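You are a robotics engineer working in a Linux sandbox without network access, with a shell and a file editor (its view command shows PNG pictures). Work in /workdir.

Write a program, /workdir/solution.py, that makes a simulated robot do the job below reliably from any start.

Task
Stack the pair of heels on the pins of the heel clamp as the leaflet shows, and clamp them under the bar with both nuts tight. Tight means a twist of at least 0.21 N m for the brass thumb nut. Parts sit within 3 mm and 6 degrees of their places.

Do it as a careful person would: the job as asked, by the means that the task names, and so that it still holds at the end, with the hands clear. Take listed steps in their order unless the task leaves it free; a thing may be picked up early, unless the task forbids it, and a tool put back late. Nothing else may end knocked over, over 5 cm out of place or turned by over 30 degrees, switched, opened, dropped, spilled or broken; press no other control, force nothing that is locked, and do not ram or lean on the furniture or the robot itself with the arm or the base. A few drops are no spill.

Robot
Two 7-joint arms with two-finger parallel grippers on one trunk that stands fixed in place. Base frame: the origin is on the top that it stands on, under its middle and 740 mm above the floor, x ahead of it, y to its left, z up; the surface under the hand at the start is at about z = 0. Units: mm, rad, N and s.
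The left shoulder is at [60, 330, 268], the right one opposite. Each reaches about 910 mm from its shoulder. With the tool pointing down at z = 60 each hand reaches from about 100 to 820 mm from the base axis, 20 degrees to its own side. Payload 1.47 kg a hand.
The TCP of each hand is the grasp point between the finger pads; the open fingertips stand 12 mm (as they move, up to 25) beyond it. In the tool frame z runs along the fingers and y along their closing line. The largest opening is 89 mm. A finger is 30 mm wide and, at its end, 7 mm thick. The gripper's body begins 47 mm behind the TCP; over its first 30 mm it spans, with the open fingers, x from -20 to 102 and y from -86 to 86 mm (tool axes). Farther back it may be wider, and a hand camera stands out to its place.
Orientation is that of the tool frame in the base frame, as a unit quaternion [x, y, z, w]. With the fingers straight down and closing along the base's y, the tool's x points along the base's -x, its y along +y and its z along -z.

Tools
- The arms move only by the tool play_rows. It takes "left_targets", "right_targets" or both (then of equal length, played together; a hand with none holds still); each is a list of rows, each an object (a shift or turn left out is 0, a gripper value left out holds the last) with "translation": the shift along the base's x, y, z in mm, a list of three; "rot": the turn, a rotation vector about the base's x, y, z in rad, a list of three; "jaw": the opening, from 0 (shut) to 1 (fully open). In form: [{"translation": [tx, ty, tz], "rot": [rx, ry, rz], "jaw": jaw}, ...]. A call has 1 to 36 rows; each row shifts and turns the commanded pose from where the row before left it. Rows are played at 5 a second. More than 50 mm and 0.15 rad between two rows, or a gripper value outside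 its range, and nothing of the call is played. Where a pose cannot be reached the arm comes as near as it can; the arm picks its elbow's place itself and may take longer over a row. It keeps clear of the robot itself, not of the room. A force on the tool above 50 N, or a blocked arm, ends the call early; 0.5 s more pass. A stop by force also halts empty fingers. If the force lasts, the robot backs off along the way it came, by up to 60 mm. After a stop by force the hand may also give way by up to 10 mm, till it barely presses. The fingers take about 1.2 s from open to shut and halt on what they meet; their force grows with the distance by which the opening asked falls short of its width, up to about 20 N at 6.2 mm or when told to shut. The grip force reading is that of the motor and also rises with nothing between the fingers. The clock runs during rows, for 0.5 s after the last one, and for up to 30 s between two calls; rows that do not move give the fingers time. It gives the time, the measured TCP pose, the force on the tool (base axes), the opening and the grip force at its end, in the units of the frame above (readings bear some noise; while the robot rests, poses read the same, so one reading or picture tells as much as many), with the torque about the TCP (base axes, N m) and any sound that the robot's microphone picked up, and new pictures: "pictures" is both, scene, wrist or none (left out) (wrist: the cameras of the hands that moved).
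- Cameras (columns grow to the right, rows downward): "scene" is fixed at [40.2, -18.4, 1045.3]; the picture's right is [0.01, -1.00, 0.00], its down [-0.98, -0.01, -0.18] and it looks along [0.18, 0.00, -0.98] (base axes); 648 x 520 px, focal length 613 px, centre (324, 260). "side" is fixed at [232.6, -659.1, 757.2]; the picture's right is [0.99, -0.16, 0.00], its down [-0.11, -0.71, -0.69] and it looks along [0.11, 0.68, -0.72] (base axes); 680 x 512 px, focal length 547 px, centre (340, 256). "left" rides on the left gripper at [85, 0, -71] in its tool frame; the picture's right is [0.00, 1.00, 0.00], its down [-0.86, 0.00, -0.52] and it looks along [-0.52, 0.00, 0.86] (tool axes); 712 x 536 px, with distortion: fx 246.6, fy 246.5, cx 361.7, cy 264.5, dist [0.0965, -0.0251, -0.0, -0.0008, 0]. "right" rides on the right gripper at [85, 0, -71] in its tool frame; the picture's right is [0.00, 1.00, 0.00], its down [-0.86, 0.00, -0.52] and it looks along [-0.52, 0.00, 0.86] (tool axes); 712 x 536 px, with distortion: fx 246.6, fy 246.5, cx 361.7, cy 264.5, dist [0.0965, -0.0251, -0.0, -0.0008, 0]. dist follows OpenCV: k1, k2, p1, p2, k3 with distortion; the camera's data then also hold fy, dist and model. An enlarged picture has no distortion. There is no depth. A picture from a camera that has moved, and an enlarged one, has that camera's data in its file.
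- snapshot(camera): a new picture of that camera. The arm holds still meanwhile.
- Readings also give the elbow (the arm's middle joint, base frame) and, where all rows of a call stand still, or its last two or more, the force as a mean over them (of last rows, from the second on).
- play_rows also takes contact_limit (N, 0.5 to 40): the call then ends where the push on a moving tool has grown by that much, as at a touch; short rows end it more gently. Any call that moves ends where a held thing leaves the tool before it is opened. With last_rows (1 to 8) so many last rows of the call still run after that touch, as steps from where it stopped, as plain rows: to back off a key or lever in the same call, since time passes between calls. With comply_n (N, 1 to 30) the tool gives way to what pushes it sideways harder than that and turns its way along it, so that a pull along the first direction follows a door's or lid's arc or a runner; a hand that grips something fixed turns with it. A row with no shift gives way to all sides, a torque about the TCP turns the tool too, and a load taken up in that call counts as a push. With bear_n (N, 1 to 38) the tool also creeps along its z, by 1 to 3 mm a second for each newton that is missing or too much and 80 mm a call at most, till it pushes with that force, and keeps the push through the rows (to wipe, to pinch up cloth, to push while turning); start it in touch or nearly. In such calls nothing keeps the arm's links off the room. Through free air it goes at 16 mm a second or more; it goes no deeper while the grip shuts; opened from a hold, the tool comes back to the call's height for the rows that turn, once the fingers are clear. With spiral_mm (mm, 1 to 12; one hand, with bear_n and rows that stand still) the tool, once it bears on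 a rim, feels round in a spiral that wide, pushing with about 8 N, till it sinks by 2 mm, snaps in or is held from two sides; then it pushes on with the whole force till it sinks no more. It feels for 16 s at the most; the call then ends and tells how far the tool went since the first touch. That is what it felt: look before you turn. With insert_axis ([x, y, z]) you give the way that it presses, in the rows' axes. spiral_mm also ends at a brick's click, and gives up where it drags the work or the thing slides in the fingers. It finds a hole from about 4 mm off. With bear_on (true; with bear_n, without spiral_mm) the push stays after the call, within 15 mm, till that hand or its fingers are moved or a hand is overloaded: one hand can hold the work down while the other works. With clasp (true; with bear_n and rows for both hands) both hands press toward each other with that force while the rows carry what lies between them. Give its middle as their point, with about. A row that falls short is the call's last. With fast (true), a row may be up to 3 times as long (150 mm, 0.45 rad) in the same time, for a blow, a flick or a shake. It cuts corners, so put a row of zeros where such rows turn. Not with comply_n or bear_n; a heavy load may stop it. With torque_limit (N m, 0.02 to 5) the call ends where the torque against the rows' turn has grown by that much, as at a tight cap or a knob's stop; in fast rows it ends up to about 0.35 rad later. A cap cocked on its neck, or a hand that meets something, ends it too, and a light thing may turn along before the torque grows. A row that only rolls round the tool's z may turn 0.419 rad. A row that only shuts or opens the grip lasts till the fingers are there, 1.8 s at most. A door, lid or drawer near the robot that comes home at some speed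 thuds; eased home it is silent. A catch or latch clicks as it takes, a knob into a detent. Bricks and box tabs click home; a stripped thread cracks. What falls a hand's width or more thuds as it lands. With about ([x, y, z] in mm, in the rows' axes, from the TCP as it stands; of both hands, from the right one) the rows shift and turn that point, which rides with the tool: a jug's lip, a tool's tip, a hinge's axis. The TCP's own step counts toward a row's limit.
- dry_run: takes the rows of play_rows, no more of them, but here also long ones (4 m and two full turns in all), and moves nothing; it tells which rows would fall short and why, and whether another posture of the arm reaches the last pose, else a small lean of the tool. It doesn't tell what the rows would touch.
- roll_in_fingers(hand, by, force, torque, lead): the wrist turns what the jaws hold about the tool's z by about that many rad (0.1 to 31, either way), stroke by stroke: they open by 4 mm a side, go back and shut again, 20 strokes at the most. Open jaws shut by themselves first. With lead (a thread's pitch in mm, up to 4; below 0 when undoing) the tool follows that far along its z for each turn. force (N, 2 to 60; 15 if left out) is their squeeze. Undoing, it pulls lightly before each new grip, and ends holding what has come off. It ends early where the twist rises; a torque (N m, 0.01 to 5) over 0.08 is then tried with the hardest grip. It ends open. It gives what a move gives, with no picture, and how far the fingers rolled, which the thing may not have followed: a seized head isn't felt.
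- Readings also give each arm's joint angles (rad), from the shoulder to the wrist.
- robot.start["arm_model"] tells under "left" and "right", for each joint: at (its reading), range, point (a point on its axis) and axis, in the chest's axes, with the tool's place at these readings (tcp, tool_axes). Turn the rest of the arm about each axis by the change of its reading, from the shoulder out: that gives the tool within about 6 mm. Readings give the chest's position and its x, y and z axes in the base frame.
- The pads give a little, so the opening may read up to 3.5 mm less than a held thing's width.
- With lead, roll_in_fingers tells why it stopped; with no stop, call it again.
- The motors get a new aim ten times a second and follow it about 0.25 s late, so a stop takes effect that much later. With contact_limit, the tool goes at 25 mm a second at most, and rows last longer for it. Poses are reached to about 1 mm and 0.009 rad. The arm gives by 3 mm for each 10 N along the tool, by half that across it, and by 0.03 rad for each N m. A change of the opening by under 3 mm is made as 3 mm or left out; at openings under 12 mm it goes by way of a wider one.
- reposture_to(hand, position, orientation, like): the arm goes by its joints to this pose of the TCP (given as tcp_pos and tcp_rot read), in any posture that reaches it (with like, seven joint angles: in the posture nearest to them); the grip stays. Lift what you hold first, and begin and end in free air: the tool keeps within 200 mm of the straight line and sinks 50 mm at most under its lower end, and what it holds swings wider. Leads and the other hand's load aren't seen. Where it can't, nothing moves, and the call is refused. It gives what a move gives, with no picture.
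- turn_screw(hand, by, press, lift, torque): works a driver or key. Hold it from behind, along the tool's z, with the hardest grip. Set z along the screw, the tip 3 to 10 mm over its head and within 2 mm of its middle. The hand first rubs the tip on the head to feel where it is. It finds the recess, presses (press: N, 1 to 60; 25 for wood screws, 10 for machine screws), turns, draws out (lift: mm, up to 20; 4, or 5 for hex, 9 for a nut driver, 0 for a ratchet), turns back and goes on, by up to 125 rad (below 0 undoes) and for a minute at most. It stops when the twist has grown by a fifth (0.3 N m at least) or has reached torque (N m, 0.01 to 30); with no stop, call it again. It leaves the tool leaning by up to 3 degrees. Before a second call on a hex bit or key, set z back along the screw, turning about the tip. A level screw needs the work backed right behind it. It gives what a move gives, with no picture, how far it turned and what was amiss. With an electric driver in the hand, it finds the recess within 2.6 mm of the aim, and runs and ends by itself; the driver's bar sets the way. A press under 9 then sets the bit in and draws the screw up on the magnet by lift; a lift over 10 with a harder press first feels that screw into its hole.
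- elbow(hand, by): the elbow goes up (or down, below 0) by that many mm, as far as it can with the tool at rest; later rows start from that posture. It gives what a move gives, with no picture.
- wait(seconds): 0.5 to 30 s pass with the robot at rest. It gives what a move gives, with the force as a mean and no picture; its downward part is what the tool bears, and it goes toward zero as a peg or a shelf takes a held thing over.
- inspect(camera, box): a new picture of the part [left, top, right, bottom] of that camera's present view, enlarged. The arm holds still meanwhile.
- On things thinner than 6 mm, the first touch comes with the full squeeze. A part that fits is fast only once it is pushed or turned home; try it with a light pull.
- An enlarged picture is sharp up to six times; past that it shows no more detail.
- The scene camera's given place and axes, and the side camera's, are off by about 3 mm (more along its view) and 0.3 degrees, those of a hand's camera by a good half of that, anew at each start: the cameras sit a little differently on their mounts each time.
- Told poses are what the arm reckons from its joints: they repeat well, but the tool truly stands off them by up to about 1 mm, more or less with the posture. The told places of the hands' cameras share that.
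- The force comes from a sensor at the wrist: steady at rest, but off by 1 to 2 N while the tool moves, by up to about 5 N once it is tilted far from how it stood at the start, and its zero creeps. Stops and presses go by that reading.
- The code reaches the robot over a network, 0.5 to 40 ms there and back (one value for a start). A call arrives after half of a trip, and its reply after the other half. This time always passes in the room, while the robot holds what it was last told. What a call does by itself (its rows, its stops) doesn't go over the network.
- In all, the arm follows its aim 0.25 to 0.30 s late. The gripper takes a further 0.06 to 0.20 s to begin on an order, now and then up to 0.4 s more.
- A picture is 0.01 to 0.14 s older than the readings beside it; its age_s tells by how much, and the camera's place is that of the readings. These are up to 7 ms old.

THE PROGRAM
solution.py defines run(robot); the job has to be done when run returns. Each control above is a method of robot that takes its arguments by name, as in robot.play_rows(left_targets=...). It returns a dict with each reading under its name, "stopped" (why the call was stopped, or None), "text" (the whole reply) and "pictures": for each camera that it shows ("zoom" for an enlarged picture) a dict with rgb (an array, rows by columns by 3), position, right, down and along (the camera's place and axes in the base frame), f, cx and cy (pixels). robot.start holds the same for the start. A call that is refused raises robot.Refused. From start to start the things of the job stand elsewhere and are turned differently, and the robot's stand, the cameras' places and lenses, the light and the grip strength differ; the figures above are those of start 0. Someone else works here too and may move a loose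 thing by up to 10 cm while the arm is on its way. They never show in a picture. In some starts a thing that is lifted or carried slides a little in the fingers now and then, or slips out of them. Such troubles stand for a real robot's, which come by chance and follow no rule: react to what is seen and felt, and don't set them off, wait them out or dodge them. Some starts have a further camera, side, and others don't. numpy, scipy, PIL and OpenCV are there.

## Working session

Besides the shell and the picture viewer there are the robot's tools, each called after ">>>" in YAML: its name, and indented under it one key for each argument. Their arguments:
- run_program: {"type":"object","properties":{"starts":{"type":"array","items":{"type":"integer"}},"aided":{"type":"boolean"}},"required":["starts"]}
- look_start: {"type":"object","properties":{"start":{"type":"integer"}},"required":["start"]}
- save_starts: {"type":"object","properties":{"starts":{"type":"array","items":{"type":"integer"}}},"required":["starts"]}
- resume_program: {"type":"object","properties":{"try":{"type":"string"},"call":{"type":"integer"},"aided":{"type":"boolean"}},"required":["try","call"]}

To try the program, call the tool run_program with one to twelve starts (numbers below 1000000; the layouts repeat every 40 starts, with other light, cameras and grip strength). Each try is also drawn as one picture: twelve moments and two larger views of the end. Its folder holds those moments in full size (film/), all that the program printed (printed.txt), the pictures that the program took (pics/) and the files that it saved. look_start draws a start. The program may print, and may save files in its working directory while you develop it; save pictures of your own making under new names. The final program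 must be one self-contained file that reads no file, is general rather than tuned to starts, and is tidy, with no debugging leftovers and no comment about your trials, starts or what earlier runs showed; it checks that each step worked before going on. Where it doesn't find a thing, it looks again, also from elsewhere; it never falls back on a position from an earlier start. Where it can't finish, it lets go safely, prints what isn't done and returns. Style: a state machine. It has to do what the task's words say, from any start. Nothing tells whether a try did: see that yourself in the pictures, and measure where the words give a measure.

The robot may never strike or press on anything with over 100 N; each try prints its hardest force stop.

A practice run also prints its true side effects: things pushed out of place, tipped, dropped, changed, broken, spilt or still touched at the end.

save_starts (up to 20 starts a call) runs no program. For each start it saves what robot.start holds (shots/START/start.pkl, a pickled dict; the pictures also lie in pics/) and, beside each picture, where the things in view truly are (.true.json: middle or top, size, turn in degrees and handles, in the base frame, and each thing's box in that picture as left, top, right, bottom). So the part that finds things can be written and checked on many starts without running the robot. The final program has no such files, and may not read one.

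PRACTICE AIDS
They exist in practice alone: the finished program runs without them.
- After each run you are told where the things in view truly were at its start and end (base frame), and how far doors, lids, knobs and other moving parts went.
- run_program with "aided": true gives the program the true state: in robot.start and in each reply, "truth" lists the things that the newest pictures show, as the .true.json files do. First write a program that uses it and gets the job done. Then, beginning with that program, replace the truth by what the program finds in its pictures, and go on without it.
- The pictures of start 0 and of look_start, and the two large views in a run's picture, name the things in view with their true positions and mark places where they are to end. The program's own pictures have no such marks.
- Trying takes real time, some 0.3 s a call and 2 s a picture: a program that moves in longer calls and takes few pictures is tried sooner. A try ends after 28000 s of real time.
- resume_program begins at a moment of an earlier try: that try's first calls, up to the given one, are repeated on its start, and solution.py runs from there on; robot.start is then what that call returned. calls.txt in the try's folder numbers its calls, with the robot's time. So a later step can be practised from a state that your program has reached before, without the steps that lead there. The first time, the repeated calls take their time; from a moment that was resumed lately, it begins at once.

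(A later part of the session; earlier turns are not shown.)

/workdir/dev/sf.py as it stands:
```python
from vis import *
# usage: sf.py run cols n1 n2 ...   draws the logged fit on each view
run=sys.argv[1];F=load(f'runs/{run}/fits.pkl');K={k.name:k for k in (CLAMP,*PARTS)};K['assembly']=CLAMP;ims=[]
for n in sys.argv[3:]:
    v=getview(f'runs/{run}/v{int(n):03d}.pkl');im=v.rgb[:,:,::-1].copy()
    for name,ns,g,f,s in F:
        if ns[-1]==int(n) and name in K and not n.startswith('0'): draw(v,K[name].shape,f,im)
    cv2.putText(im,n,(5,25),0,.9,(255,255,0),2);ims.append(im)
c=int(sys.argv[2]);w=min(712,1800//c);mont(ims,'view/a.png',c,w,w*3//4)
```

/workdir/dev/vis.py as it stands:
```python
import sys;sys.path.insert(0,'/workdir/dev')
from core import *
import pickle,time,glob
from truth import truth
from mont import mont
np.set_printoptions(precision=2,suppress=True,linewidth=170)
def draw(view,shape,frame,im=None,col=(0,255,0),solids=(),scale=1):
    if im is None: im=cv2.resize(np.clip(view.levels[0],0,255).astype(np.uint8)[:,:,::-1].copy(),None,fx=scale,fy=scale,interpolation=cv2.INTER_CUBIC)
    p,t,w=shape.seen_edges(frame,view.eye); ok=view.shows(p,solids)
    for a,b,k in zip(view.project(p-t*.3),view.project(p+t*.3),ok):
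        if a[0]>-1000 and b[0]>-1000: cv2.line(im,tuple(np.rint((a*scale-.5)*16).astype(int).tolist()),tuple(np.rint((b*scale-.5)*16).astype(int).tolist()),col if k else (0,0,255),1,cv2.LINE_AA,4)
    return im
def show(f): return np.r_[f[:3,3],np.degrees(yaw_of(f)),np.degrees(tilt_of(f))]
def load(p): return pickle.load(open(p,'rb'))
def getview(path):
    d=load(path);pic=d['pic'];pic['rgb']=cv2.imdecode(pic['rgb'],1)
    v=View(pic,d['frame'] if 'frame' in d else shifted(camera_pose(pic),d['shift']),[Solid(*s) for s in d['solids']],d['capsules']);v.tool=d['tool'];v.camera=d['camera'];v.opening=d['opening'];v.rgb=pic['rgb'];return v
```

```bash
cd /workdir; cat src/f_arms.py src/d_vision.py
```

```text
# --------------------------------------------------------------------------- the robot

class Setback(Exception):
    """A step did not go as it should have."""


# Upper arm upright, forearm raised, and the shoulder's bulge turned to the back.
PARKED = np.array([1.2, 0.0, -1.25, 1.3, 0.0, 2.35, 0.0])


def pointing_down(position, heading=0.0, lean=0.0):
    """A tool pose with the camera toward a heading, leaning about the fingers' closing line."""
    return pose(position, rotation(UP * heading) @ np.diag([1.0, -1.0, -1.0]) @ rotation((0, lean, 0)))


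class Arms:
    """The robot's controls and cameras in terms of poses."""

    def __init__(self, robot):
        self.robot = robot
        self.readings = dict(robot.start)
        self.room = Room()
        self.room.take_in(np.vstack(arm_capsules("left", self.joints("left"))), 60.0)
        self.loads = {}         # by hand: the kind of part that it holds, and that part's pose in the tool frame
        self.aims = {hand: self.tool(hand) for hand in HANDS}
        self.lenses = {camera: View(picture, inverse(self.mount(camera)) @ camera_pose(picture))
                       for camera, picture in robot.start["pictures"].items()}      # each in the frame of its mount

    def call(self, control, **arguments):
        try:
            reply = getattr(self.robot, control)(**arguments)
        except self.robot.Refused as refusal:
            raise Setback(f"{control} was refused: {refusal}") from refusal
        self.readings.update(reply)
        return reply

    def tool(self, hand):
        return pose(self.readings[hand + "_tcp_pos"], Rotation.from_quat(self.readings[hand + "_tcp_rot"]).as_matrix())

    def mount(self, camera):
        return self.tool(camera) if camera in HANDS else np.eye(4)

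    def joints(self, hand):
        return np.array(self.readings[hand + "_joint angles"], float)

    def opening(self, hand):
        return float(self.readings[hand + "_opening"])

    def force(self, hand):
        return np.array(self.readings[hand + "_wrist_force"], float)

    def twist(self, hand):
        """The torque about the upright axis; above 0 where something resists a clockwise turn."""
        return float(self.readings[hand + "_torque"][2])

    def rows(self, hand, poses, opening=None):
        rows = [{"translation": (two[:3, 3] - one[:3, 3]).tolist(), "rot": rotation_vector(two @ inverse(one)).tolist()}
                for one, two in zip([self.aims[hand]] + poses, poses)]
        return rows if opening is None else [dict(row, jaw=float(np.clip(opening / FULL_OPENING, 0, 1))) for row in rows]

    def reaches(self, hand, poses):
        """Whether the robot itself finds that it can run straight through poses."""
        return "short" not in self.call("dry_run", **{hand + "_targets": self.rows(hand, poses)})["text"]

    def play(self, hand, poses, opening=None, **limits):
        """Run the tool through poses, one a row.  Gives why it stopped early, or None."""
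        for first in range(0, len(poses), 36):
            batch = poses[first:first + 36]
            stopped = self.call("play_rows", **{hand + "_targets": self.rows(hand, batch, opening)}, **limits)["stopped"]
            strayed = not is_near(self.tool(hand), batch[-1], 5.0, 0.06)
            self.aims[hand] = self.tool(hand) if stopped or strayed else batch[-1]
            if stopped or strayed:
                return stopped or "out of reach"
        return None

    def move(self, hand, target, step=25.0, opening=None):
        """Go straight through free air."""
        stopped = self.play(hand, between(self.aims[hand], target, step, 0.12), opening)
        if stopped:
            raise Setback(f"the {hand} hand did not get where it should ({stopped})")

    def feel(self, hand, target, limit=5.0, step=2.5):
        """Go straight and slowly till a touch.  Gives how far from the target the hand has ended."""
        self.play(hand, between(self.aims[hand], target, step, 0.03), contact_limit=limit)
        return apart(self.tool(hand), target)[0]

    def grip(self, hand, opening):
        self.play(hand, [self.aims[hand]], opening)

    def settle(self, hand):
        """Reckon from where a free hand is, if that is not where it was sent."""
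        if not is_near(self.tool(hand), self.aims[hand], 1.5, 0.03):
            self.aims[hand] = self.tool(hand)

    def load_points(self, hand):
        return self.loads[hand][0].points(self.loads[hand][1]) if hand in self.loads else np.zeros((0, 3))

    def load_solids(self):
        return [solid for hand, (kind, held) in self.loads.items()
                for solid in kind.shape.placed_solids(self.tool(hand) @ held)]

    def planner(self, hand, load=None):
        """A planner for a hand and its load, with the other arm as it stands once it is parked."""
        other = self.joints(OTHER[hand]) if self.is_parked(OTHER[hand]) else PARKED
        return Planner(hand, self.room, other, self.load_points(hand) if load is None else load)

    def can_move(self, hand, target):
        """Whether the arm can take the tool straight to a pose, clear of the robot and the room."""
        planner, joints = self.planner(hand), self.joints(hand)[None]
        for step in between(self.aims[hand], target):
            joints, reached = follow(hand, joints, step)
            if not (reached & in_range(joints) & (planner.clearance(joints) >= LEAST_GAP))[0]:
                return False
        return self.reaches(hand, [target])

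    def has_route(self, hand, posture):
        return self.planner(hand).route(self.joints(hand), posture) is not None

    def is_parked(self, hand):
        """With the upper arm upright, the robot shares out the turn between joints 1 and 3 as it likes."""
        return is_near(self.tool(hand), tool_pose(hand, PARKED), 20.0, 0.1)

    def rise(self, hand):
        """Lift the hand and its load straight up to the height at which they may travel."""
        points = np.vstack([finger_points(self.opening(hand)), self.load_points(hand)])
        lacking = TRAVEL_HEIGHT + 10 - apply(self.tool(hand), points)[:, 2].min()
        if lacking > 5:
            self.move(hand, shifted(self.aims[hand], UP * lacking), 12.0)

    def travel(self, hand, goal):
        """Take an arm to a posture by a clear route."""
        self.rise(hand)
        planner = Planner(hand, self.room, self.joints(OTHER[hand]), self.load_points(hand))
        route = planner.route(self.joints(hand), goal)
        if route is None:
            raise Setback(f"there is no clear way for the {hand} arm")
        for posture in route:
            for leg in planner.legs(self.joints(hand), posture):
                self.swing(hand, leg)

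    def swing(self, hand, goal, halvings=3):
        """Go straight in joint space; a way that the robot refuses is tried in halves."""
        tool = tool_pose(hand, goal)
        try:
            reply = self.call("reposture_to", hand=hand, position=tool[:3, 3].tolist(), like=goal.tolist(),
                              orientation=Rotation.from_matrix(tool[:3, :3]).as_quat().tolist())
        except Setback:
            if not halvings:
                self.room.refused[hand].append(goal)
                raise
            self.swing(hand, (self.joints(hand) + goal) / 2, halvings - 1)
            self.swing(hand, goal, halvings - 1)
            return
        self.aims[hand] = self.tool(hand)
        if reply["stopped"] or apart(self.tool(hand), tool)[0] > 8:
            raise Setback(f"the {hand} arm was stopped on its way ({reply['stopped']})")

    def park(self, hand):
        if not self.is_parked(hand):
            self.travel(hand, PARKED)

    def go(self, hand, posture):
        """Send one arm to work, with the other out of its way."""
        self.park(OTHER[hand])
        self.travel(hand, posture)

    def viewed(self, camera, picture):
        """A picture just taken, with the robot and the room as what may hide things in it."""
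        a, b, radii = [TRUNK_A[:-1]], [TRUNK_B[:-1]], [TRUNK_R[:-1]]
        for hand in HANDS:
            kept = CAPSULE_LINK < (5 if hand == camera else 8)
            for column, values in zip((a, b, radii), (*arm_capsules(hand, self.joints(hand)), CAPSULE_R)):
                column.append(values[kept])
        mount, solids = self.mount(camera), list(self.room.solids)
        if camera in HANDS:
            solids += [solid.placed(mount) for solid in finger_solids(self.opening(camera))]
        capsules = [np.concatenate(column) for column in (a, b, radii)]
        return View(picture, mount @ self.lenses[camera].frame, solids, capsules)

    def look(self, camera, points):
        """An enlarged picture of some points."""
        lens = self.lenses[camera]
        places = np.clip(lens.project(apply(inverse(self.mount(camera)), points)), 0, lens.size)
        low, high = places.min(0), places.max(0)
        size = lens.size * np.clip(((high - low + 10) / lens.size).max(), 1 / 6, 1)
        corner = np.clip((low + high - size) / 2, 0, lens.size - size)
        box = [int(value) for value in (*corner, *(corner + size))]
        return self.viewed(camera, self.call("inspect", camera=camera, box=box)["pictures"]["zoom"])

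    def calibrate(self, hand):
        """Find how a hand's camera sits on its mount, from where it sees the open fingertips."""
        if self.opening(hand) < FULL_OPENING - 1:
            self.grip(hand, FULL_OPENING)
        tool = self.tool(hand)
        view = self.look(hand, apply(tool, FINGERTIPS.edges[:, 0] * 1.15))
        view.solids = []
        found = fit(FINGERTIPS, tool, view, (2.5, 2.5, 2.5, 0.002, 0.002, 0.003), 5.0)
        if found.support > 0.7:
            self.lenses[hand].frame[:3, 3] -= apply(inverse(tool), found.frame[:3, 3])
        return found.support > 0.7


# --------------------------------------------------------------------------- vision

class Shape:
    """The edges of a thing and the solids that it fills, in its own frame."""

    def __init__(self, spacing=3.0):
        self.spacing = spacing
        self.solids = []
        self.edges = np.zeros((0, 4, 3))    # point, tangent and the normals of the two faces
        self.weights = np.zeros((0, 2))     # as a silhouette, and with both faces in view

    def line(self, start, end, one, two, weight=1.0, crease=0.4):
        start, end = np.array(start, float), np.array(end, float)
        count = max(1, int(round(norm(end - start) / self.spacing)))
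        points = start + (end - start) * (np.arange(count)[:, None] + 0.5) / count
        rows = [(point, unit(end - start), one, two) for point in points]
        self.edges = np.concatenate([self.edges, rows])
        self.weights = np.concatenate([self.weights, [(weight, weight * crease)] * count])
        return self

    def marking(self, outline, height, facing=UP, weight=1.0):
        """A figure drawn on a face, or the mouth of a hole."""
        for a, b in zip(outline, np.roll(outline, -1, 0)):
            self.line((*a, height), (*b, height), facing, facing, weight, 1.0)
        return self

    def prism(self, outline, bottom, top, weights=(1.0, 1.0, 1.0), core=None):
        """weights: of the lower rim, the upright edges and the upper rim; core: a convex outline within."""
        solid = Solid(outline, bottom, top)
        self.solids.append(solid if core is None else Solid(core, bottom, top))
        sides = solid.normals[:-2]
        for a, b, side, before in zip(outline, np.roll(outline, -1, 0), sides, np.roll(sides, 1, 0)):
            self.line((*a, bottom), (*b, bottom), side, -UP, weights[0])
            self.line((*a, bottom), (*a, top), side, before, weights[1], 0.0)
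            self.line((*a, top), (*b, top), side, UP, weights[2])
        return self

    def add(self, shape, frame, weight):
        """Take in another shape."""
        edges = shape.edges @ frame[:3, :3].T
        edges[:, 0] += frame[:3, 3]
        self.edges = np.concatenate([self.edges, edges])
        self.weights = np.concatenate([self.weights, shape.weights * weight])
        self.solids += shape.placed_solids(frame)
        return self

    def placed_solids(self, frame):
        return [solid.placed(frame) for solid in self.solids]

    def corners(self, frame=np.eye(4)):
        return apply(frame, np.vstack([solid.corners for solid in self.solids]))

    def seen_edges(self, frame, eye, most=1000):
        """Points, tangents and weights of the edges that the thing shows to an eye."""
        eye = apply(inverse(frame), eye)
        facing = np.einsum("nk,njk->nj", eye - self.edges[:, 0], self.edges[:, 2:]) > 0
        weights = np.where(facing.all(1), self.weights[:, 1], self.weights[:, 0]) * facing.any(1)
        kept = np.nonzero(weights)[0]
        kept = kept[np.linspace(0, len(kept) - 1, min(len(kept), most)).astype(int)]
        edges, weights = self.edges[kept], weights[kept]
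        free = np.ones(len(edges), bool)
        for solid in self.solids if len(self.solids) > 1 else ():
            free &= ~solid.crossed(eye, edges[:, 0], -0.25)
        return apply(frame, edges[free, 0]), edges[free, 1] @ frame[:3, :3].T, weights[free]


def camera_pose(picture):
    return pose(picture["position"], np.column_stack([picture["right"], picture["down"], picture["along"]]))


class View:
    """A picture, the pose of its camera and what stands in front of that camera."""

    def __init__(self, picture, frame, solids=(), capsules=None):
        self.levels = [np.asarray(picture["rgb"], np.float32)]
        for _ in range(4):
            self.levels.append(cv2.pyrDown(self.levels[-1]))
        self.levels[0] = cv2.GaussianBlur(self.levels[0], (0, 0), 0.7)
        self.size = np.array(self.levels[0].shape[1::-1])
        self.frame = frame
        self.focal = np.array([picture["f"], picture.get("fy", picture["f"])], float)
        self.centre = np.array([picture["cx"], picture["cy"]], float)
        self.distortion = picture.get("dist", (0.0,) * 5)
        self.solids, self.capsules = list(solids), capsules

    @property
    def eye(self):
        return self.frame[:3, 3]

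    def project(self, points):
        """Pixel places of points; those behind the camera land far outside the picture."""
        local = (points - self.eye) @ self.frame[:3, :3]
        x, y = np.moveaxis(local[..., :2] / np.maximum(local[..., 2:], 1.0), -1, 0)
        k1, k2, p1, p2, k3 = self.distortion
        r2 = np.minimum(x * x + y * y, 2.9)
        scale = 1 + r2 * (k1 + r2 * (k2 + r2 * k3))
        bent = np.stack([x * scale + 2 * p1 * x * y + p2 * (r2 + 2 * x * x),
                         y * scale + 2 * p2 * x * y + p1 * (r2 + 2 * y * y)], -1)
        return np.clip(self.centre + self.focal * bent, -1e4, 1e4)

    def frames(self, points, border=3):
        places = self.project(points)
        return ((places > border) & (places < self.size - border)).all(-1)

    def shows(self, points, solids=()):
        """Which points lie in the picture with nothing in front of them."""
        shown = self.frames(points)
        for solid in self.solids + list(solids):
            shown &= ~solid.crossed(self.eye, points, 0.3)
        if self.capsules is not None:
            a, b, radii = self.capsules
            shown &= (segment_distance(self.eye, points[:, None], a, b) > radii).all(1)
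        return shown

    def pixel_size(self, point):
        return max((point - self.eye) @ self.frame[:3, 2], 30.0) / self.focal[0]

    def colours(self, points, step=0.0):
        """The colours at a two-dimensional array of points, blurred to suit a step in mm."""
        pixels = step / self.pixel_size(points.reshape(-1, 3).mean(0))
        level = int(np.clip(np.log2(max(pixels, 1.0)) + 0.3, 0, len(self.levels) - 1))
        places = ((self.project(points) - 0.5) / 2 ** level).astype(np.float32)
        return cv2.remap(self.levels[level], places, None, cv2.INTER_LINEAR, borderMode=cv2.BORDER_REPLICATE)


def contrast_weight(contrast):
    """From 0 where the colour hardly changes to 1 at a plain edge."""
    return contrast ** 2 / (contrast ** 2 + 0.035 ** 2)


def edge_evidence(view, shape, frame, reach, solids):
    """For each edge point in view: its normal, and the offsets and strengths of the edges along that."""
    points, tangents, weights = shape.seen_edges(frame, view.eye)
    whole = weights.sum()
    normals = np.cross(tangents, unit(points - view.eye))
    shown = view.shows(points, solids) & (norm(normals) > 0.2)
    points, tangents, normals, weights = points[shown], tangents[shown], unit(normals[shown]), weights[shown]
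    if not len(points):
        return None
    step = max(reach / 7, 0.8 * view.pixel_size(frame[:3, 3]))
    offsets = step * np.arange(-9, 10)
    lines = points[:, None] + offsets[:, None] * normals[:, None]
    along = min(1.5 * step, 1.0)
    colours = np.mean([view.colours(lines + k * along * tangents[:, None], step) for k in (-1, 0, 1)], 0)
    slopes = norm(colours[:, 2:] - colours[:, :-2])
    before, here, after = slopes[:, :-2], slopes[:, 1:-1], slopes[:, 2:]
    peaks = (here > before) & (here >= after)
    places = offsets[2:-2] + step * np.where(peaks, (after - before) / (4 * here - 2 * after - 2 * before + 1e-6), 0)
    strengths = peaks * contrast_weight(here / (norm(colours[:, 2:-2]) + 60))
    strengths *= np.sqrt(here / (cv2.dilate(here, np.ones((1, 7))) + 1e-6))
    return points, normals, weights, places, strengths, step, weights.sum() / whole


@dataclass
class Fit:
    frame: np.ndarray
    support: float = 0.0        # the share of the edges in view that the picture bears out
    seen: float = 0.0           # the share of the edges that is in view


def fit(shape, guess, view, spread, reach=4.0, solids=(), axes=np.eye(3)):
    """Move a shape from a guess onto the edges in a picture.

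    spread: how far it may well lie from the guess, along and about some axes."""
    frame, freedoms = guess, np.kron(np.eye(2), axes)
    stiffness = freedoms / np.array(spread, float) ** 2 @ freedoms.T
    finest = max(0.5, 1.6 * view.pixel_size(guess[:3, 3]))
    for reach in np.geomspace(max(reach, finest), finest, 2 + int(1.5 * np.log2(max(reach / finest, 1)))):
        evidence = edge_evidence(view, shape, frame, reach, solids)
        if evidence is None:
            return Fit(frame)
        points, normals, weights, places, strengths, step, seen = evidence
        levers = np.column_stack([normals, np.cross(points - frame[:3, 3], normals)])
        strayed = np.r_[frame[:3, 3] - guess[:3, 3], rotation_vector(frame @ inverse(guess))]
        change = np.zeros(6)
        for width in np.maximum(np.linspace(0.55, 0.3, 4) * reach, step):
            shares = strengths * np.exp(-0.5 * ((places - (levers @ change)[:, None]) / width) ** 2)
            total = shares.sum(1)
            aims = (shares * places).sum(1) / (total + 1e-9)
            trust = weights * total / (total + 0.2) / (2 * width) ** 2
            information = levers.T * trust @ levers + stiffness
            change = np.linalg.solve(information, levers.T @ (trust * aims) - stiffness @ strayed)
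        frame = shifted(turned(frame, change[3:], frame[:3, 3]), change[:3])
    support = weights @ shares.max(1) / weights.sum()
    return Fit(frame, support, seen)


def edge_maps(colours, count=12):
    """For each of some directions a map of how well each cell shows an edge with that normal."""
    gx, gy = (cv2.Sobel(colours, cv2.CV_32F, dx, 1 - dx, scale=0.25) for dx in (1, 0))
    xx, yy, xy = (gx * gx).sum(2), (gy * gy).sum(2), (gx * gy).sum(2)
    size = np.sqrt(xx + yy)
    ridge = (size / (cv2.dilate(size, np.ones((3, 3))) + 1e-6)) ** 2
    scale = ridge * contrast_weight(0.6 * size / (norm(colours) + 60)) / (xx + yy + 1e-6)
    doubled = np.arange(count)[:, None, None] * 2 * np.pi / count
    return (scale * (np.cos(doubled) * (xx - yy) + np.sin(doubled) * 2 * xy)).astype(np.float32)


def level_grid(centre, cell, count):
    steps = np.arange(-count, count + 1) * cell
    return np.dstack([*np.meshgrid(centre[0] + steps, centre[1] + steps), np.full((len(steps),) * 2, centre[2])])


def cells_behind(view, points, centre, cell):
    """Where on a level grid about a centre some points appear, in cells."""
    rays = points - view.eye
    return (view.eye + rays * (centre[2] - view.eye[2]) / rays[:, 2:] - centre)[:, :2] / cell


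def edge_scores(view, kind, rests, centre, cell, count):
    """For each resting pose and each cell of a grid: how well the picture shows a thing's edges there."""
    outlines = []
    for rest in rests:
        points, tangents, weights = kind.shape.seen_edges(shifted(rest, (*centre[:2], 0)), view.eye, 100)
        normals = np.cross(tangents, points - view.eye)
        outlines.append((cells_behind(view, points, centre, cell), np.arctan2(normals[:, 1], normals[:, 0]), weights))
    half = int(min(max(np.abs(cells).max() for cells, _, _ in outlines), 150)) + 1
    ground = level_grid(centre, cell, count + half)
    maps = edge_maps(view.colours(ground, cell)) * view.frames(ground)
    windows = np.lib.stride_tricks.sliding_window_view(maps, (2 * count + 1,) * 2, axis=(1, 2))
    for cells, angles, weights in outlines:
        columns, rows = np.clip(np.rint(cells).astype(int) + half, 0, 2 * half).T
        shares = windows[np.rint(angles * len(maps) / np.pi).astype(int) % len(maps), rows, columns]
        yield np.tensordot((weights / weights.sum()).astype(np.float32), shares, 1)


def silhouette_scores(view, kind, rests, centre, cell, count):
    """Like edge_scores: how well a thing's colour fills its silhouette there, and nothing round that."""
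    half = int(2 * kind.radius / cell)
    ground = level_grid(centre, cell, count + half)
    matches = (kind.tint(view.colours(ground, cell)) & view.frames(ground)).astype(np.float32)
    for rest in rests:
        inside = np.zeros((2 * half + 1,) * 2, np.float32)
        for solid in kind.shape.placed_solids(shifted(rest, (*centre[:2], 0))):
            corners = np.rint(16 * (cells_behind(view, solid.corners, centre, cell) + half)).astype(np.int32)
            cv2.fillConvexPoly(inside, cv2.convexHull(corners), 1.0, shift=4)
        about = cv2.dilate(inside, np.ones((int(4.5 / cell) * 2 + 1,) * 2))
        within, near = (cv2.matchTemplate(matches, area, cv2.TM_CCORR) for area in (inside, about))
        yield within / (inside.sum() + 2.5 * (near - within))


def search(view, kind, centre, radius, cell, height=0.0, variants=1):
    """Slide a kind of thing, in each of its resting poses raised by a height, over a square about a centre.

    Gives (score, pose) for the best places, with a number of variants of the pose for each."""
    rests = [shifted(rest, UP * height) for rest in kind.rests]
    centre, count = np.r_[centre[:2], rests[0][2, 3] + 8.0], int(radius / cell)
    grid = level_grid(centre, cell, count)
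    allowed = view.frames(grid).astype(np.float32)
    if kind.tint is not None:
        matches = kind.tint(view.colours(grid, cell)).astype(np.float32)
        allowed *= np.clip(2.5 * cv2.blur(matches, (max(int(16 / cell), 1),) * 2), 0, 1)
    if allowed.max() < 0.9:
        return []
    scores = np.array(list(kind.scores(view, kind, rests, centre, cell, count))) * allowed
    best = scores.max(0)
    found = []
    for row, column in zip(*np.nonzero((best == cv2.dilate(best, np.ones((int(24 / cell),) * 2))) & (best > 0.15))):
        near = np.s_[max(row - 3, 0):row + 4, max(column - 3, 0):column + 4]
        near_scores = scores[:, *near].reshape(len(rests), -1)
        for k in np.argsort(-near_scores.max(1))[:variants]:
            x, y, _ = grid[near].reshape(-1, 3)[near_scores[k].argmax()]
            found.append((near_scores[k].max(), shifted(rests[k], (x, y, 0))))
    return sorted(found, key=lambda item: -item[0])
```

```bash
cd /workdir; cat dev/resume.py dev/rec.py dev/st.py dev/p_right.py build.sh; cat dev/t33.py | head -40
```

```text
# usage: resume.py RUN CALL [script]  -> builds solution.py that restores the Job saved at that call
import sys,glob,base64,subprocess
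run,call=sys.argv[1],int(sys.argv[2])
f=sorted(glob.glob(f'/workdir/runs/{run}/s{call:04d}_*.pkl'),key=lambda p:__import__('os').path.getmtime(p))[-1];state=f.split(f's{call:04d}_')[1][:-4]
body=open(sys.argv[3]).read() if len(sys.argv)>3 else f"def main(job): job.run(job.{state})\n"
open('/tmp/res.py','w').write(f"\n\n{body}\n\ndef run(robot):\n    job=restore(robot,{base64.b64encode(open(f,'rb').read())!r})\n    main(job)\n")
subprocess.run(['/workdir/build.sh','dev/rec.py','/tmp/res.py']);
t=[l for l in open(f'/workdir/runs/{run}/log.txt') if l.startswith(f'== {state} c{call} ')][-1].split()[3][1:]
print(f,state,'calls at that time:',[l.strip() for l in open(f'/workdir/runs/{run}/calls.txt') if l.split()[1]==t])


import pickle as _pk, time as _tm, traceback as _tb
np.set_printoptions(precision=2,suppress=True,linewidth=170)
_LOG=open('log.txt','w')
def P(*a): print(*a,file=_LOG,flush=True)
def show(f): return np.r_[f[:3,3],np.degrees(yaw_of(f)),np.degrees(tilt_of(f))]
_N=[0];_C=[0]
_viewed=Arms.viewed
def _rec(self,camera,picture):
    v=_viewed(self,camera,picture);_N[0]+=1;v.n=_N[0]
    pic=dict(picture);pic['rgb']=cv2.imencode('.png',pic['rgb'])[1]
    _pk.dump(dict(camera=camera,pic=pic,frame=v.frame,solids=[(s.outline,s.bottom,s.top,s.frame) for s in v.solids],capsules=v.capsules,tool=self.tool(camera) if camera in HANDS else None,opening=self.opening(camera) if camera in HANDS else None),open(f'v{v.n:03d}.pkl','wb'))
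    return v
Arms.viewed=_rec
_call=Arms.call
def _lcall(self,control,**a):
    try: r=_call(self,control,**a)
    except Setback as e:
        P('   refused',e);raise
    if control!='dry_run':_C[0]+=1
    if control=='inspect':return r
    h=a.get('hand') or ('left' if 'left_targets' in a else 'right')
    if control=='dry_run':
        if 'short' in r['text']:P('   dry',r['text'][:200])
        return r
    rows=a.get(h+'_targets');R=self.readings
    extra={k:(round(v,3) if isinstance(v,float) else v) for k,v in a.items() if k not in('left_targets','right_targets','hand','position','like','orientation')}
    d=''
    if rows: d=f"n{len(rows)} d{np.sum([x.get('translation',[0,0,0]) for x in rows],0)} r{np.degrees(np.sum([x.get('rot',[0,0,0]) for x in rows],0)).round(1)}"+(f" jaw{rows[-1]['jaw']*89:.0f}" if 'jaw' in rows[-1] else '')
    snd=[l for l in r['text'].split('\n') if not l.startswith(('left_','right_','chest','time_s','truth')) and 'joints allow' not in l]
    P(f"   c{_C[0]} t{R['time_s']} {control[:4]} {h[0]} {d} {extra or ''} -> {R[h+'_tcp_pos']} F{R[h+'_wrist_force']} T{R[h+'_torque']} o{R[h+'_opening']} g{R[h+'_finger_force']}",' | '.join(snd)[:330])
    return r
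Arms.call=_lcall
_FITS=[]
def _wrapfit(name):
    f=globals()[name]
    def g(kind,guesses,view,*a,**k):
        r=f(kind,guesses,view,*a,**k);views=[view];P(f'   fit {kind.name} v{[v.n for v in views]} {show(r.frame)} sup{r.support:.2f} seen{r.seen:.2f} moved{r.frame[:3,3]-guesses[0][:3,3]} {np.degrees(apart(r.frame,guesses[0])[1]):.1f}')
        _FITS.append((kind.name,[v.n for v in views],guesses[0],r.frame,r.support));_pk.dump(_FITS,open('fits.pkl','wb'))
        return r
    globals()[name]=g
_wrapfit('best_fit')
_fit=fit
def fit(shape,guess,view,*a,**k):
    r=_fit(shape,guess,view,*a,**k);views=[view]
    if not any(shape is K.shape for K in (CLAMP,*BOARDS,*PARTS)):
        P(f'   fit {"fingers" if shape is FINGERTIPS else "assembly"} v{[v.n for v in views]} {show(r.frame)} sup{r.support:.2f} seen{r.seen:.2f} moved{r.frame[:3,3]-guess[:3,3]} {np.degrees(apart(r.frame,guess)[1]):.2f}')
        _FITS.append(('fingers' if shape is FINGERTIPS else 'assembly',[v.n for v in views],guess,r.frame,r.support))
    return r
_NAMED={'kind:'+k.name+str(i):k for i,k in enumerate((CLAMP,*BOARDS,*PARTS))}
_NAMED.update({f'seat{i}{j}':s for i,(k,ss) in enumerate(STEPS) for j,s in enumerate(ss)})
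_CLASSES={k:v for k,v in globals().items() if isinstance(v,type) and v.__module__==__name__}
class _Pk(_pk.Pickler):
    def persistent_id(s,o):
        if o is s.robot:return 'robot'
        if isinstance(o,type):return 'class:'+o.__name__ if _CLASSES.get(o.__name__) is o else None
        return next((k for k,v in _NAMED.items() if v is o),None)
class _Un(_pk.Unpickler):
    def persistent_load(s,k): return s.robot if k=='robot' else _CLASSES[k[6:]] if k.startswith('class:') else _NAMED[k]
def _save(job,name):
    for v in job.arms.lenses.values(): v.levels=None
    job.arms.readings.pop('pictures',None)
    with open(f's{_C[0]:04d}_{name}.pkl','wb') as f:
        p=_Pk(f);p.robot=job.arms.robot;p.dump((job,_C[0]))
def restore(robot,data):
    import io,base64
    u=_Un(io.BytesIO(base64.b64decode(data)));u.robot=robot;job,_C[0]=u.load()
    job.arms.room.__dict__.setdefault('refused',{h:[] for h in HANDS})
    job.__dict__.setdefault('turned',0.0)
    job.arms.loads={h:v for h,v in job.arms.loads.items() if v is not None}
    for c,l in list(job.arms.lenses.items()):
        if isinstance(l,tuple):
            v,m=l;v.frame=inverse(m)@pose(v.__dict__.pop('eye'),v.axes.T);v.frame[:3,3]+=job.arms.camera_shifts.get(c,0);job.arms.lenses[c]=v
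    return job
STATE_NAMES='prepare survey search choose examine grasp carry align insert check set_down engage run_down turn_back tighten inspect_work recover finish give_up'.split()
def _wrapstate(name):
    f=getattr(Job,name)
    def g(self,*a):
        t=_tm.process_time();p=self.part
        P(f"== {name} c{_C[0]} t{self.arms.readings['time_s']} cpu{t:.0f}",p and p.kind.name,(f'{self.plan.hand} grip{self.plan.grip.cost:.1f} cost{self.plan.cost:.1f}{" ASIDE"*self.aside}' if name=='examine' else ''))
        try:_save(self,name)
        except Exception as e:P('save failed',e)
        try:return f(self,*a)
        except Setback as e:
            P('!! Setback',e);raise
    g.__name__=name;setattr(Job,name,g)
for _n in STATE_NAMES:
    if hasattr(Job,_n):_wrapstate(_n)
from vis import *
import core,io
_NAMED={'kind:'+k.name+str(i):k for i,k in enumerate((CLAMP,*BOARDS,*PARTS))}
_NAMED.update({f'seat{i}{j}':s for i,(k,ss) in enumerate(STEPS) for j,s in enumerate(ss)})
class _Un(pickle.Unpickler):
    def persistent_load(s,k): return None if k=='robot' else getattr(core,k[6:]) if k.startswith('class:') else _NAMED[k]
def state(run,call,name='*'):
    f=sorted(glob.glob(f'/workdir/runs/{run}/s{call:04d}_{name}.pkl'))[0]
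    job=_Un(open(f,'rb')).load()[0]
    job.arms.room.__dict__.setdefault('refused',{h:[] for h in HANDS})
    job.arms.loads={h:v for h,v in job.arms.loads.items() if v is not None}
    return job

def _choose(self):
    bench=self.bench
    P('== choose',[(t.kind.name,show(t.frame).round().tolist()) for t in bench.sighted(NUT)])
    if bench.missing(NUT):
        self.sought=NUT,None;return self.search
    for self.part in bench.sighted(NUT):
        if tilt_of(self.part.frame)>MOST_TILT and self.setbacks<6:
            self.aside=True;self.plan=self.plan_aside()
            if self.plan is None:
                self.lose(self.part,self.part.middle);raise Setback('no plan')
            return self.examine
    print('nuts',[(t.middle.round().tolist(),round(np.degrees(tilt_of(t.frame)))) for t in bench.sighted(NUT)],self.setbacks)
    return None
Job.choose=_choose
def run(robot): Job(robot).run()
#!/bin/bash
# usage: build.sh [extra dev file]
cd /workdir; cat src/[a-y]_*.py > dev/core.py
if [ -n "$1" ]; then cat dev/core.py "$@" > solution.py; else cat dev/core.py src/z_run.py > solution.py; fi
from t8 import *
for s in map(int,sys.argv[1:]):
    J=setup(s);B=J.bench;A=J.arms
    for k,seats in STEPS[:-1]:
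        B.mounted+=[(k,x) for x in seats];B.things=[t for t in B.things if t.kind is not k]
    for J.part in B.sighted(NUT):
        if tilt_of(J.part.frame)<.4:continue
        t0=time.time();p=J.plan_aside();L=f'{s} {J.part.middle.round()} ax{J.part.frame[:3,2]} leaf{A.room.solids[0].frame[:2,3]} ({time.time()-t0:.0f}s) '
        if p:
            tool=p.grip.tool(J.part.frame)
            pl=plan_placing(A.room,p.hand,NUT,p.grip,resting_goals(J.part,p.grip,B.free_spots(J.part)),B.solids(J.part),p.run.last)
            L+=f'{p.hand} g{p.grip.cost:.2f} c{p.cost:.1f} open{p.opening:.0f} z{tool[:3,2]} -> {show(pl.goal).round()} z{p.grip.tool(pl.goal)[:3,2]} low{NUT.shape.corners(pl.goal)[:,2].min():.1f}'
        print(L,flush=True)
```

```bash
cd /workdir; for s in 211 206 225 223 238 219; do echo "#### $s"; grep -n -B12 -A3 "Setback" runs/030_start$s/log.txt | head -0; cat runs/030_start$s/printed.txt | grep -v "^==" | cut -c1-200 | head -20; done
```

```text
#### 211
Setback: something is in the fingers' way at the medium lift.
Setback: the medium lift is not where it was.
Setback: the rubber tip does not lie as it seemed to.
Setback: the bar does not lie as it seemed to.
Setback: something is in the fingers' way at the thumb nut.
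A nut is tight, with a twist of 0.33 N m.
A nut is tight, with a twist of 0.35 N m.
The heels are stacked and clamped.
#### 206
Setback: the left arm was stopped on its way (stopped (left hand): the held thing left the tool; the commanded pose is now the measured one).
Setback: something is in the fingers' way at the thumb nut.
A nut is tight, with a twist of 0.39 N m.
A nut is tight, with a twist of 0.35 N m.
The heels are stacked and clamped.
#### 225
Setback: the fingers missed the medium lift.
Setback: the medium lift is not where it was.
Setback: something is in the fingers' way at the rubber tip.
Setback: no hand can take up a rubber tip as it seems to lie.
Setback: the thumb nut has shifted in the fingers.
A nut is tight, with a twist of 0.41 N m.
A nut is tight, with a twist of 0.41 N m.
The heels are stacked and clamped.
#### 223
Setback: the right arm was stopped on its way (stopped (right hand): the held thing left the tool; the commanded pose is now the measured one).
Setback: there is no clear way for the left arm.
Setback: the thumb nut has shifted in the fingers.
A nut is tight, with a twist of 0.35 N m.
A nut is tight, with a twist of 0.37 N m.
The heels are stacked and clamped.
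#### 238
Setback: the narrow lift is not where it was.
Setback: the clamp is not where it was.
Setback: the clamp is not where it was.
A nut is tight, with a twist of 0.34 N m.
Setback: the thumb nut does not lie as it seemed to.
Setback: the right hand did not get where it should (stopped in row 5 (right hand): the held thing left the tool; the commanded pose is now the measured one).
Setback: the nut does not turn freely (stopped in row 20 (right hand): the torque grew by the amount asked; the commanded pose is now the measured one).
A nut is tight, with a twist of 0.37 N m.
The heels are stacked and clamped.
#### 219
Setback: the medium lift is not where it was.
Setback: the thumb nut has shifted in the fingers.
A nut is tight, with a twist of 0.35 N m.
A nut is tight, with a twist of 0.34 N m.
The heels are stacked and clamped.
```

```bash
cd /workdir; for s in 211 206; do echo "#### $s"; grep -n -B12 -A2 "!! Setback something" runs/030_start$s/log.txt | cut -c1-260; done
```

```text
#### 211
93-   fit wide lift v[38] [ 202.37 -168.39   13.76   -6.11    0.19] sup0.88 seen0.90 moved[-0.11 -0.17 -0.46] 0.5
94-== choose c69 t127.8 cpu59 wide lift 
95-== choose c69 t127.8 cpu59 wide lift 
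96-== examine c69 t127.8 cpu59 medium lift left grip0.0 cost0.7
97-   c70 t132.5 repo l   -> [294.6, 56.6, 131.7] F[-0.1, -0.6, -0.2] T[0.09, -0.01, -0.01] o62.8 g0.1 
98-   c71 t133.8 play l n1 d[0. 0. 0.] r[0. 0. 0.] jaw66  -> [294.5, 56.4, 131.6] F[0.2, -0.3, 0.1] T[0.04, 0.02, 0.0] o66.8 g0.0 
99-   fit medium lift v[39] [291.17  55.93   8.05 -98.07   0.1 ] sup0.90 seen1.00 moved[ 0.11 -0.57 -0.17] 0.4
100-   c73 t136.3 play l n3 d[ -1.12  -1.05 -61.92] r[ 0.3 -0.3 -0.2]  -> [292.7, 55.8, 70.0] F[0.2, 0.3, 0.0] T[-0.02, 0.04, 0.0] o66.8 g0.1 
101-   fit medium lift v[40] [291.08  55.84   8.11 -98.18   0.13] sup0.91 seen1.00 moved[-0.09 -0.09  0.06] 0.1
102-== grasp c74 t136.3 cpu61 medium lift 
103-   c75 t137.4 play l n1 d[-0.05  0.01 -3.95] r[-0.1  0.  -0.1]  -> [293.0, 55.5, 66.3] F[0.2, -0.3, 0.6] T[0.04, 0.03, -0.01] o66.8 g0.0 
104-   c76 t140.4 play l n12 d[ -0.07  -0.02 -34.  ] r[-0.  0. -0.] {'contact_limit': 5.0} -> [294.3, 54.2, 34.8] F[0.5, 0.4, 4.6] T[0.01, -0.1, 0.02] o67.2 g1.3 
105:!! Setback something is in the fingers' way at the medium lift
106-== recover c76 t140.4 cpu61 medium lift 
107-   c77 t142.4 play l n7 d[ 0.    0.   78.58] r[0. 0. 0.]  -> [292.7, 55.4, 111.6] F[-0.1, -0.6, -0.4] T[0.08, -0.02, -0.01] o66.8 g0.1 
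--
369-== choose c256 t407.2 cpu115 bar 
370-== examine c256 t407.2 cpu116 thumb nut right grip0.0 cost0.7
371-   c257 t410.7 repo r   -> [380.1, -384.7, 128.7] F[-0.1, 0.1, -0.6] T[-0.02, -0.02, 0.0] o32.5 g0.1 
372-   c258 t411.9 play r n1 d[0. 0. 0.] r[0. 0. 0.] jaw43  -> [380.0, -384.5, 128.6] F[-0.4, 0.3, -0.6] T[-0.05, -0.07, 0.0] o42.5 g0.1 
373-   fit thumb nut v[97] [ 380.14 -397.71    1.78   25.76    7.11] sup0.86 seen1.00 moved[ 0.16  2.22 -1.41] 30.0
374-   fit thumb nut v[97] [ 380.14 -397.71    1.78   25.76    7.12] sup0.86 seen1.00 moved[-0. -0. -0.] 0.0
375-   c260 t416.5 play r n3 d[  0.04  -5.05 -63.19] r[-0.5  0.3 -0. ]  -> [379.8, -389.5, 65.1] F[-0.7, 0.5, -0.4] T[-0.06, -0.1, 0.02] o42.5 g0.0 
376-   fit thumb nut v[98] [ 380.24 -397.73    1.48   -4.22    7.02] sup0.87 seen1.00 moved[ 0.1  -0.01 -0.3 ] 0.2
377-   fit thumb nut v[98] [ 380.24 -397.73    1.48   -4.22    7.02] sup0.87 seen1.00 moved[-0. -0. -0.] 0.0
378-== grasp c261 t416.5 cpu122 thumb nut 
379-   c262 t420.4 play r n1 d[ 0.22 -0.62 -4.26] r[0.1 0.1 0. ]  -> [379.8, -390.5, 61.2] F[-0.3, 0.2, -0.3] T[-0.03, -0.04, 0.02] o42.5 g0.1 
380-   c263 t423.7 play r n12 d[ -0.07  -4.16 -33.74] r[ 0.  0. -0.] {'contact_limit': 5.0} -> [380.6, -393.9, 30.5] F[-0.9, 0.1, 0.4] T[-0.03, -0.08, 0.02] o42.5 g0.0 stopped in row 12 (right hand): the force on the tool changed by as much as was asked; the c
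381:!! Setback something is in the fingers' way at the thumb nut
382-== recover c263 t423.7 cpu122 thumb nut 
383-   c264 t425.9 play r n8 d[ 0.   0.  90.8] r[0. 0. 0.]  -> [379.7, -393.5, 121.6] F[-0.5, -0.1, -0.5] T[0.01, -0.08, 0.01] o42.5 g0.1 
#### 206
373-   c262 t422.6 repo l   -> [367.9, 345.5, 475.4] F[0.7, -0.3, -0.5] T[0.06, 0.11, -0.05] o32.3 g0.1 
374-   c263 t424.9 repo r   -> [266.1, -283.9, 174.0] F[0.5, -1.0, 0.7] T[0.12, -0.02, -0.1] o58.7 g0.1 
375-   c264 t426.6 repo r   -> [420.7, -228.1, 128.5] F[0.7, 0.2, 0.0] T[-0.02, 0.06, 0.0] o58.4 g0.1 
376-   c265 t427.8 play r n1 d[0. 0. 0.] r[0. 0. 0.] jaw43  -> [420.9, -228.0, 128.5] F[0.6, 0.1, -0.2] T[-0.02, 0.07, -0.01] o42.2 g0.1 
377-   fit thumb nut v[96] [ 421.66 -213.36    2.27   22.75    7.  ] sup0.84 seen1.00 moved[ 1.56  0.17 -0.81] 0.6
378-   fit thumb nut v[96] [ 421.66 -213.36    2.28   22.75    7.  ] sup0.84 seen1.00 moved[ 0. -0.  0.] 0.0
379-   c267 t432.1 play r n3 d[  0.96   6.91 -62.48] r[ 0.6 -0.4  0.1]  -> [420.7, -221.0, 66.0] F[0.6, 0.2, -0.4] T[-0.03, 0.08, 0.0] o42.2 g0.0 
380-   fit thumb nut v[97] [ 421.35 -213.43    2.02   22.58    7.16] sup0.87 seen1.00 moved[-0.31 -0.07 -0.26] 0.2
381-   fit thumb nut v[97] [ 421.34 -213.43    2.     22.59    7.15] sup0.87 seen1.00 moved[-0.01 -0.01 -0.02] 0.0
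382-== grasp c268 t432.1 cpu116 thumb nut 
383-   c269 t436.1 play r n1 d[-0.26  0.25 -4.26] r[ 0.2  0.1 -0.2]  -> [421.0, -220.9, 61.7] F[0.6, 0.2, -0.1] T[-0.03, 0.08, 0.01] o42.2 g0.1 
384-   c270 t439.3 play r n12 d[ -0.03   4.23 -33.74] r[ 0.  0. -0.] {'contact_limit': 5.0} -> [421.4, -216.5, 31.0] F[0.6, 0.4, 0.6] T[-0.05, 0.11, 0.01] o42.9 g0.0 stopped in row 12 (right hand): the force on the tool changed by as much as was asked; the com
385:!! Setback something is in the fingers' way at the thumb nut
386-== recover c270 t439.3 cpu116 thumb nut 
387-   c271 t441.5 play r n8 d[ 0.    0.   90.12] r[0. 0. 0.]  -> [420.5, -216.4, 121.1] F[0.4, 0.1, 0.0] T[-0.02, 0.03, 0.0] o42.2 g0.0 
```

```bash
cd /workdir; python3 dev/sf.py 030_start211 3 040 041 097 098 099 100; sed -n 107,125p runs/030_start211/log.txt | cut -c1-220;  sed -n 384,400p runs/030_start211/log.txt | cut -c1-220
```

```text
   c77 t142.4 play l n7 d[ 0.    0.   78.58] r[0. 0. 0.]  -> [292.7, 55.4, 111.6] F[-0.1, -0.6, -0.4] T[0.08, -0.02, -0.01] o66.8 g0.1 
== choose c77 t142.4 cpu61 medium lift 
== examine c77 t142.4 cpu62 medium lift right grip0.0 cost1.1
   c78 t145.8 repo l   -> [347.3, 208.3, 284.4] F[-0.2, -1.8, 0.2] T[0.27, -0.09, -0.24] o66.8 g0.1 
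   c79 t147.3 repo l   -> [367.4, 345.5, 474.4] F[0.2, -0.9, -0.1] T[0.13, 0.01, -0.14] o66.8 g0.1 
   c80 t149.6 repo r   -> [305.3, -141.9, 319.4] F[-0.2, 0.3, -0.8] T[-0.07, 0.03, 0.04] o62.8 g0.1 
   c81 t152.3 repo r   -> [293.7, 56.2, 132.3] F[-0.1, 0.5, 0.2] T[-0.06, -0.02, 0.0] o62.8 g0.1 
   c82 t153.6 play r n1 d[0. 0. 0.] r[0. 0. 0.] jaw66  -> [293.7, 56.0, 131.9] F[0.0, 0.2, 0.0] T[-0.01, -0.01, 0.0] o66.8 g0.0 
   fit medium lift v[41] [292.77  52.57  12.16 -98.     4.23] sup0.14 seen1.00 moved[ 1.69 -3.27  4.05] 4.3
!! Setback the medium lift is not where it was
== recover c83 t153.6 cpu64 medium lift 
== search c83 t153.6 cpu64 medium lift 
   c84 t157.7 repo r   -> [294.1, 55.9, 230.3] F[0.5, 0.2, -0.5] T[-0.02, 0.08, -0.01] o66.8 g0.1 
   fit medium lift v[43] [ 347.23   53.75    8.24 -103.2     0.4 ] sup0.89 seen1.00 moved[0.19 0.18 0.66] 0.2
== choose c86 t157.7 cpu66 medium lift 
== examine c86 t157.7 cpu67 medium lift right grip0.0 cost0.8
   c87 t163.2 repo r   -> [350.7, 53.1, 131.6] F[0.1, 0.4, -0.5] T[-0.05, 0.01, 0.0] o66.8 g0.0 
   c88 t164.0 play r n1 d[0. 0. 0.] r[0. 0. 0.] jaw66  -> [350.8, 53.1, 132.1] F[-0.1, 0.5, -0.6] T[-0.06, -0.02, 0.0] o66.8 g0.1 
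   fit medium lift v[44] [ 347.43   53.9     8.08 -103.23    0.11] sup0.91 seen1.00 moved[ 0.21  0.15 -0.16] 0.4
== choose c264 t425.9 cpu122 thumb nut 
== examine c264 t425.9 cpu123 thumb nut right grip1.2 cost1.8
   c265 t427.8 repo r   -> [357.7, -386.6, 127.1] F[-0.5, -0.2, -0.7] T[-0.01, -0.1, 0.02] o42.5 g0.0 
   c266 t428.5 play r n1 d[0. 0. 0.] r[0. 0. 0.] jaw43  -> [358.1, -386.7, 127.2] F[-0.6, -0.1, -0.6] T[0.01, -0.12, 0.02] o42.5 g0.1 
   fit thumb nut v[99] [ 380.27 -398.29    2.16   -4.04    7.04] sup0.82 seen1.00 moved[ 0.03 -0.56  0.69] 0.6
   fit thumb nut v[99] [ 380.27 -398.29    2.16   -4.04    7.06] sup0.82 seen1.00 moved[ 0.   -0.01  0.  ] 0.0
   c268 t432.8 play r n3 d[ 11.28  -5.72 -59.71] r[-0.1 -0.5  0.4]  -> [368.7, -391.5, 67.5] F[-0.5, -0.2, -0.2] T[0.02, -0.08, 0.02] o42.5 g0.0 
   fit thumb nut v[100] [ 380.1  -398.35    1.6    -4.04    7.34] sup0.86 seen1.00 moved[-0.17 -0.06 -0.56] 0.6
   fit thumb nut v[100] [ 380.1  -398.35    1.6    -4.04    7.34] sup0.86 seen1.00 moved[-0. -0. -0.] 0.0
== grasp c269 t432.8 cpu129 thumb nut 
   c270 t436.8 play r n1 d[ 1.25 -0.07 -4.4 ] r[-0.3  0.6 -0. ]  -> [370.9, -392.1, 63.1] F[-0.8, -0.4, -0.5] T[0.03, -0.14, 0.03] o42.5 g0.1 
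   c271 t440.2 play r n12 d[  6.57  -2.99 -33.22] r[ 0. -0.  0.] {'contact_limit': 5.0} -> [376.5, -394.7, 31.0] F[-0.7, -0.6, 0.2] T[0.05, -0.11, 0.04] o42.5 g0.0 stopped in row 12 (right hand): the force on the tool ch
   c272 t441.6 play r n1 d[0. 0. 0.] r[0. 0. 0.] jaw0  -> [377.4, -395.0, 32.6] F[-1.0, -0.5, 4.3] T[-0.06, -0.13, 0.03] o29.2 g28.1 
   c273 t442.4 play r n1 d[ 0.3  -0.68  8.77] r[ 0.3  0.1 -0.2]  -> [376.8, -395.1, 39.5] F[-0.9, -0.7, -0.8] T[0.08, -0.14, 0.03] o29.2 g28.1 
   c274 t444.5 play r n8 d[-17.07   7.76  86.29] r[ 0. -0.  0.]  -> [359.4, -386.9, 125.9] F[-0.6, -0.2, -1.4] T[0.02, -0.12, 0.01] o29.2 g28.1 
== carry c274 t444.5 cpu129 thumb nut 
   c275 t446.4 repo r   -> [346.7, -183.6, 125.2] F[-0.3, -0.1, -1.5] T[0.02, -0.08, 0.0] o29.2 g28.3 
```

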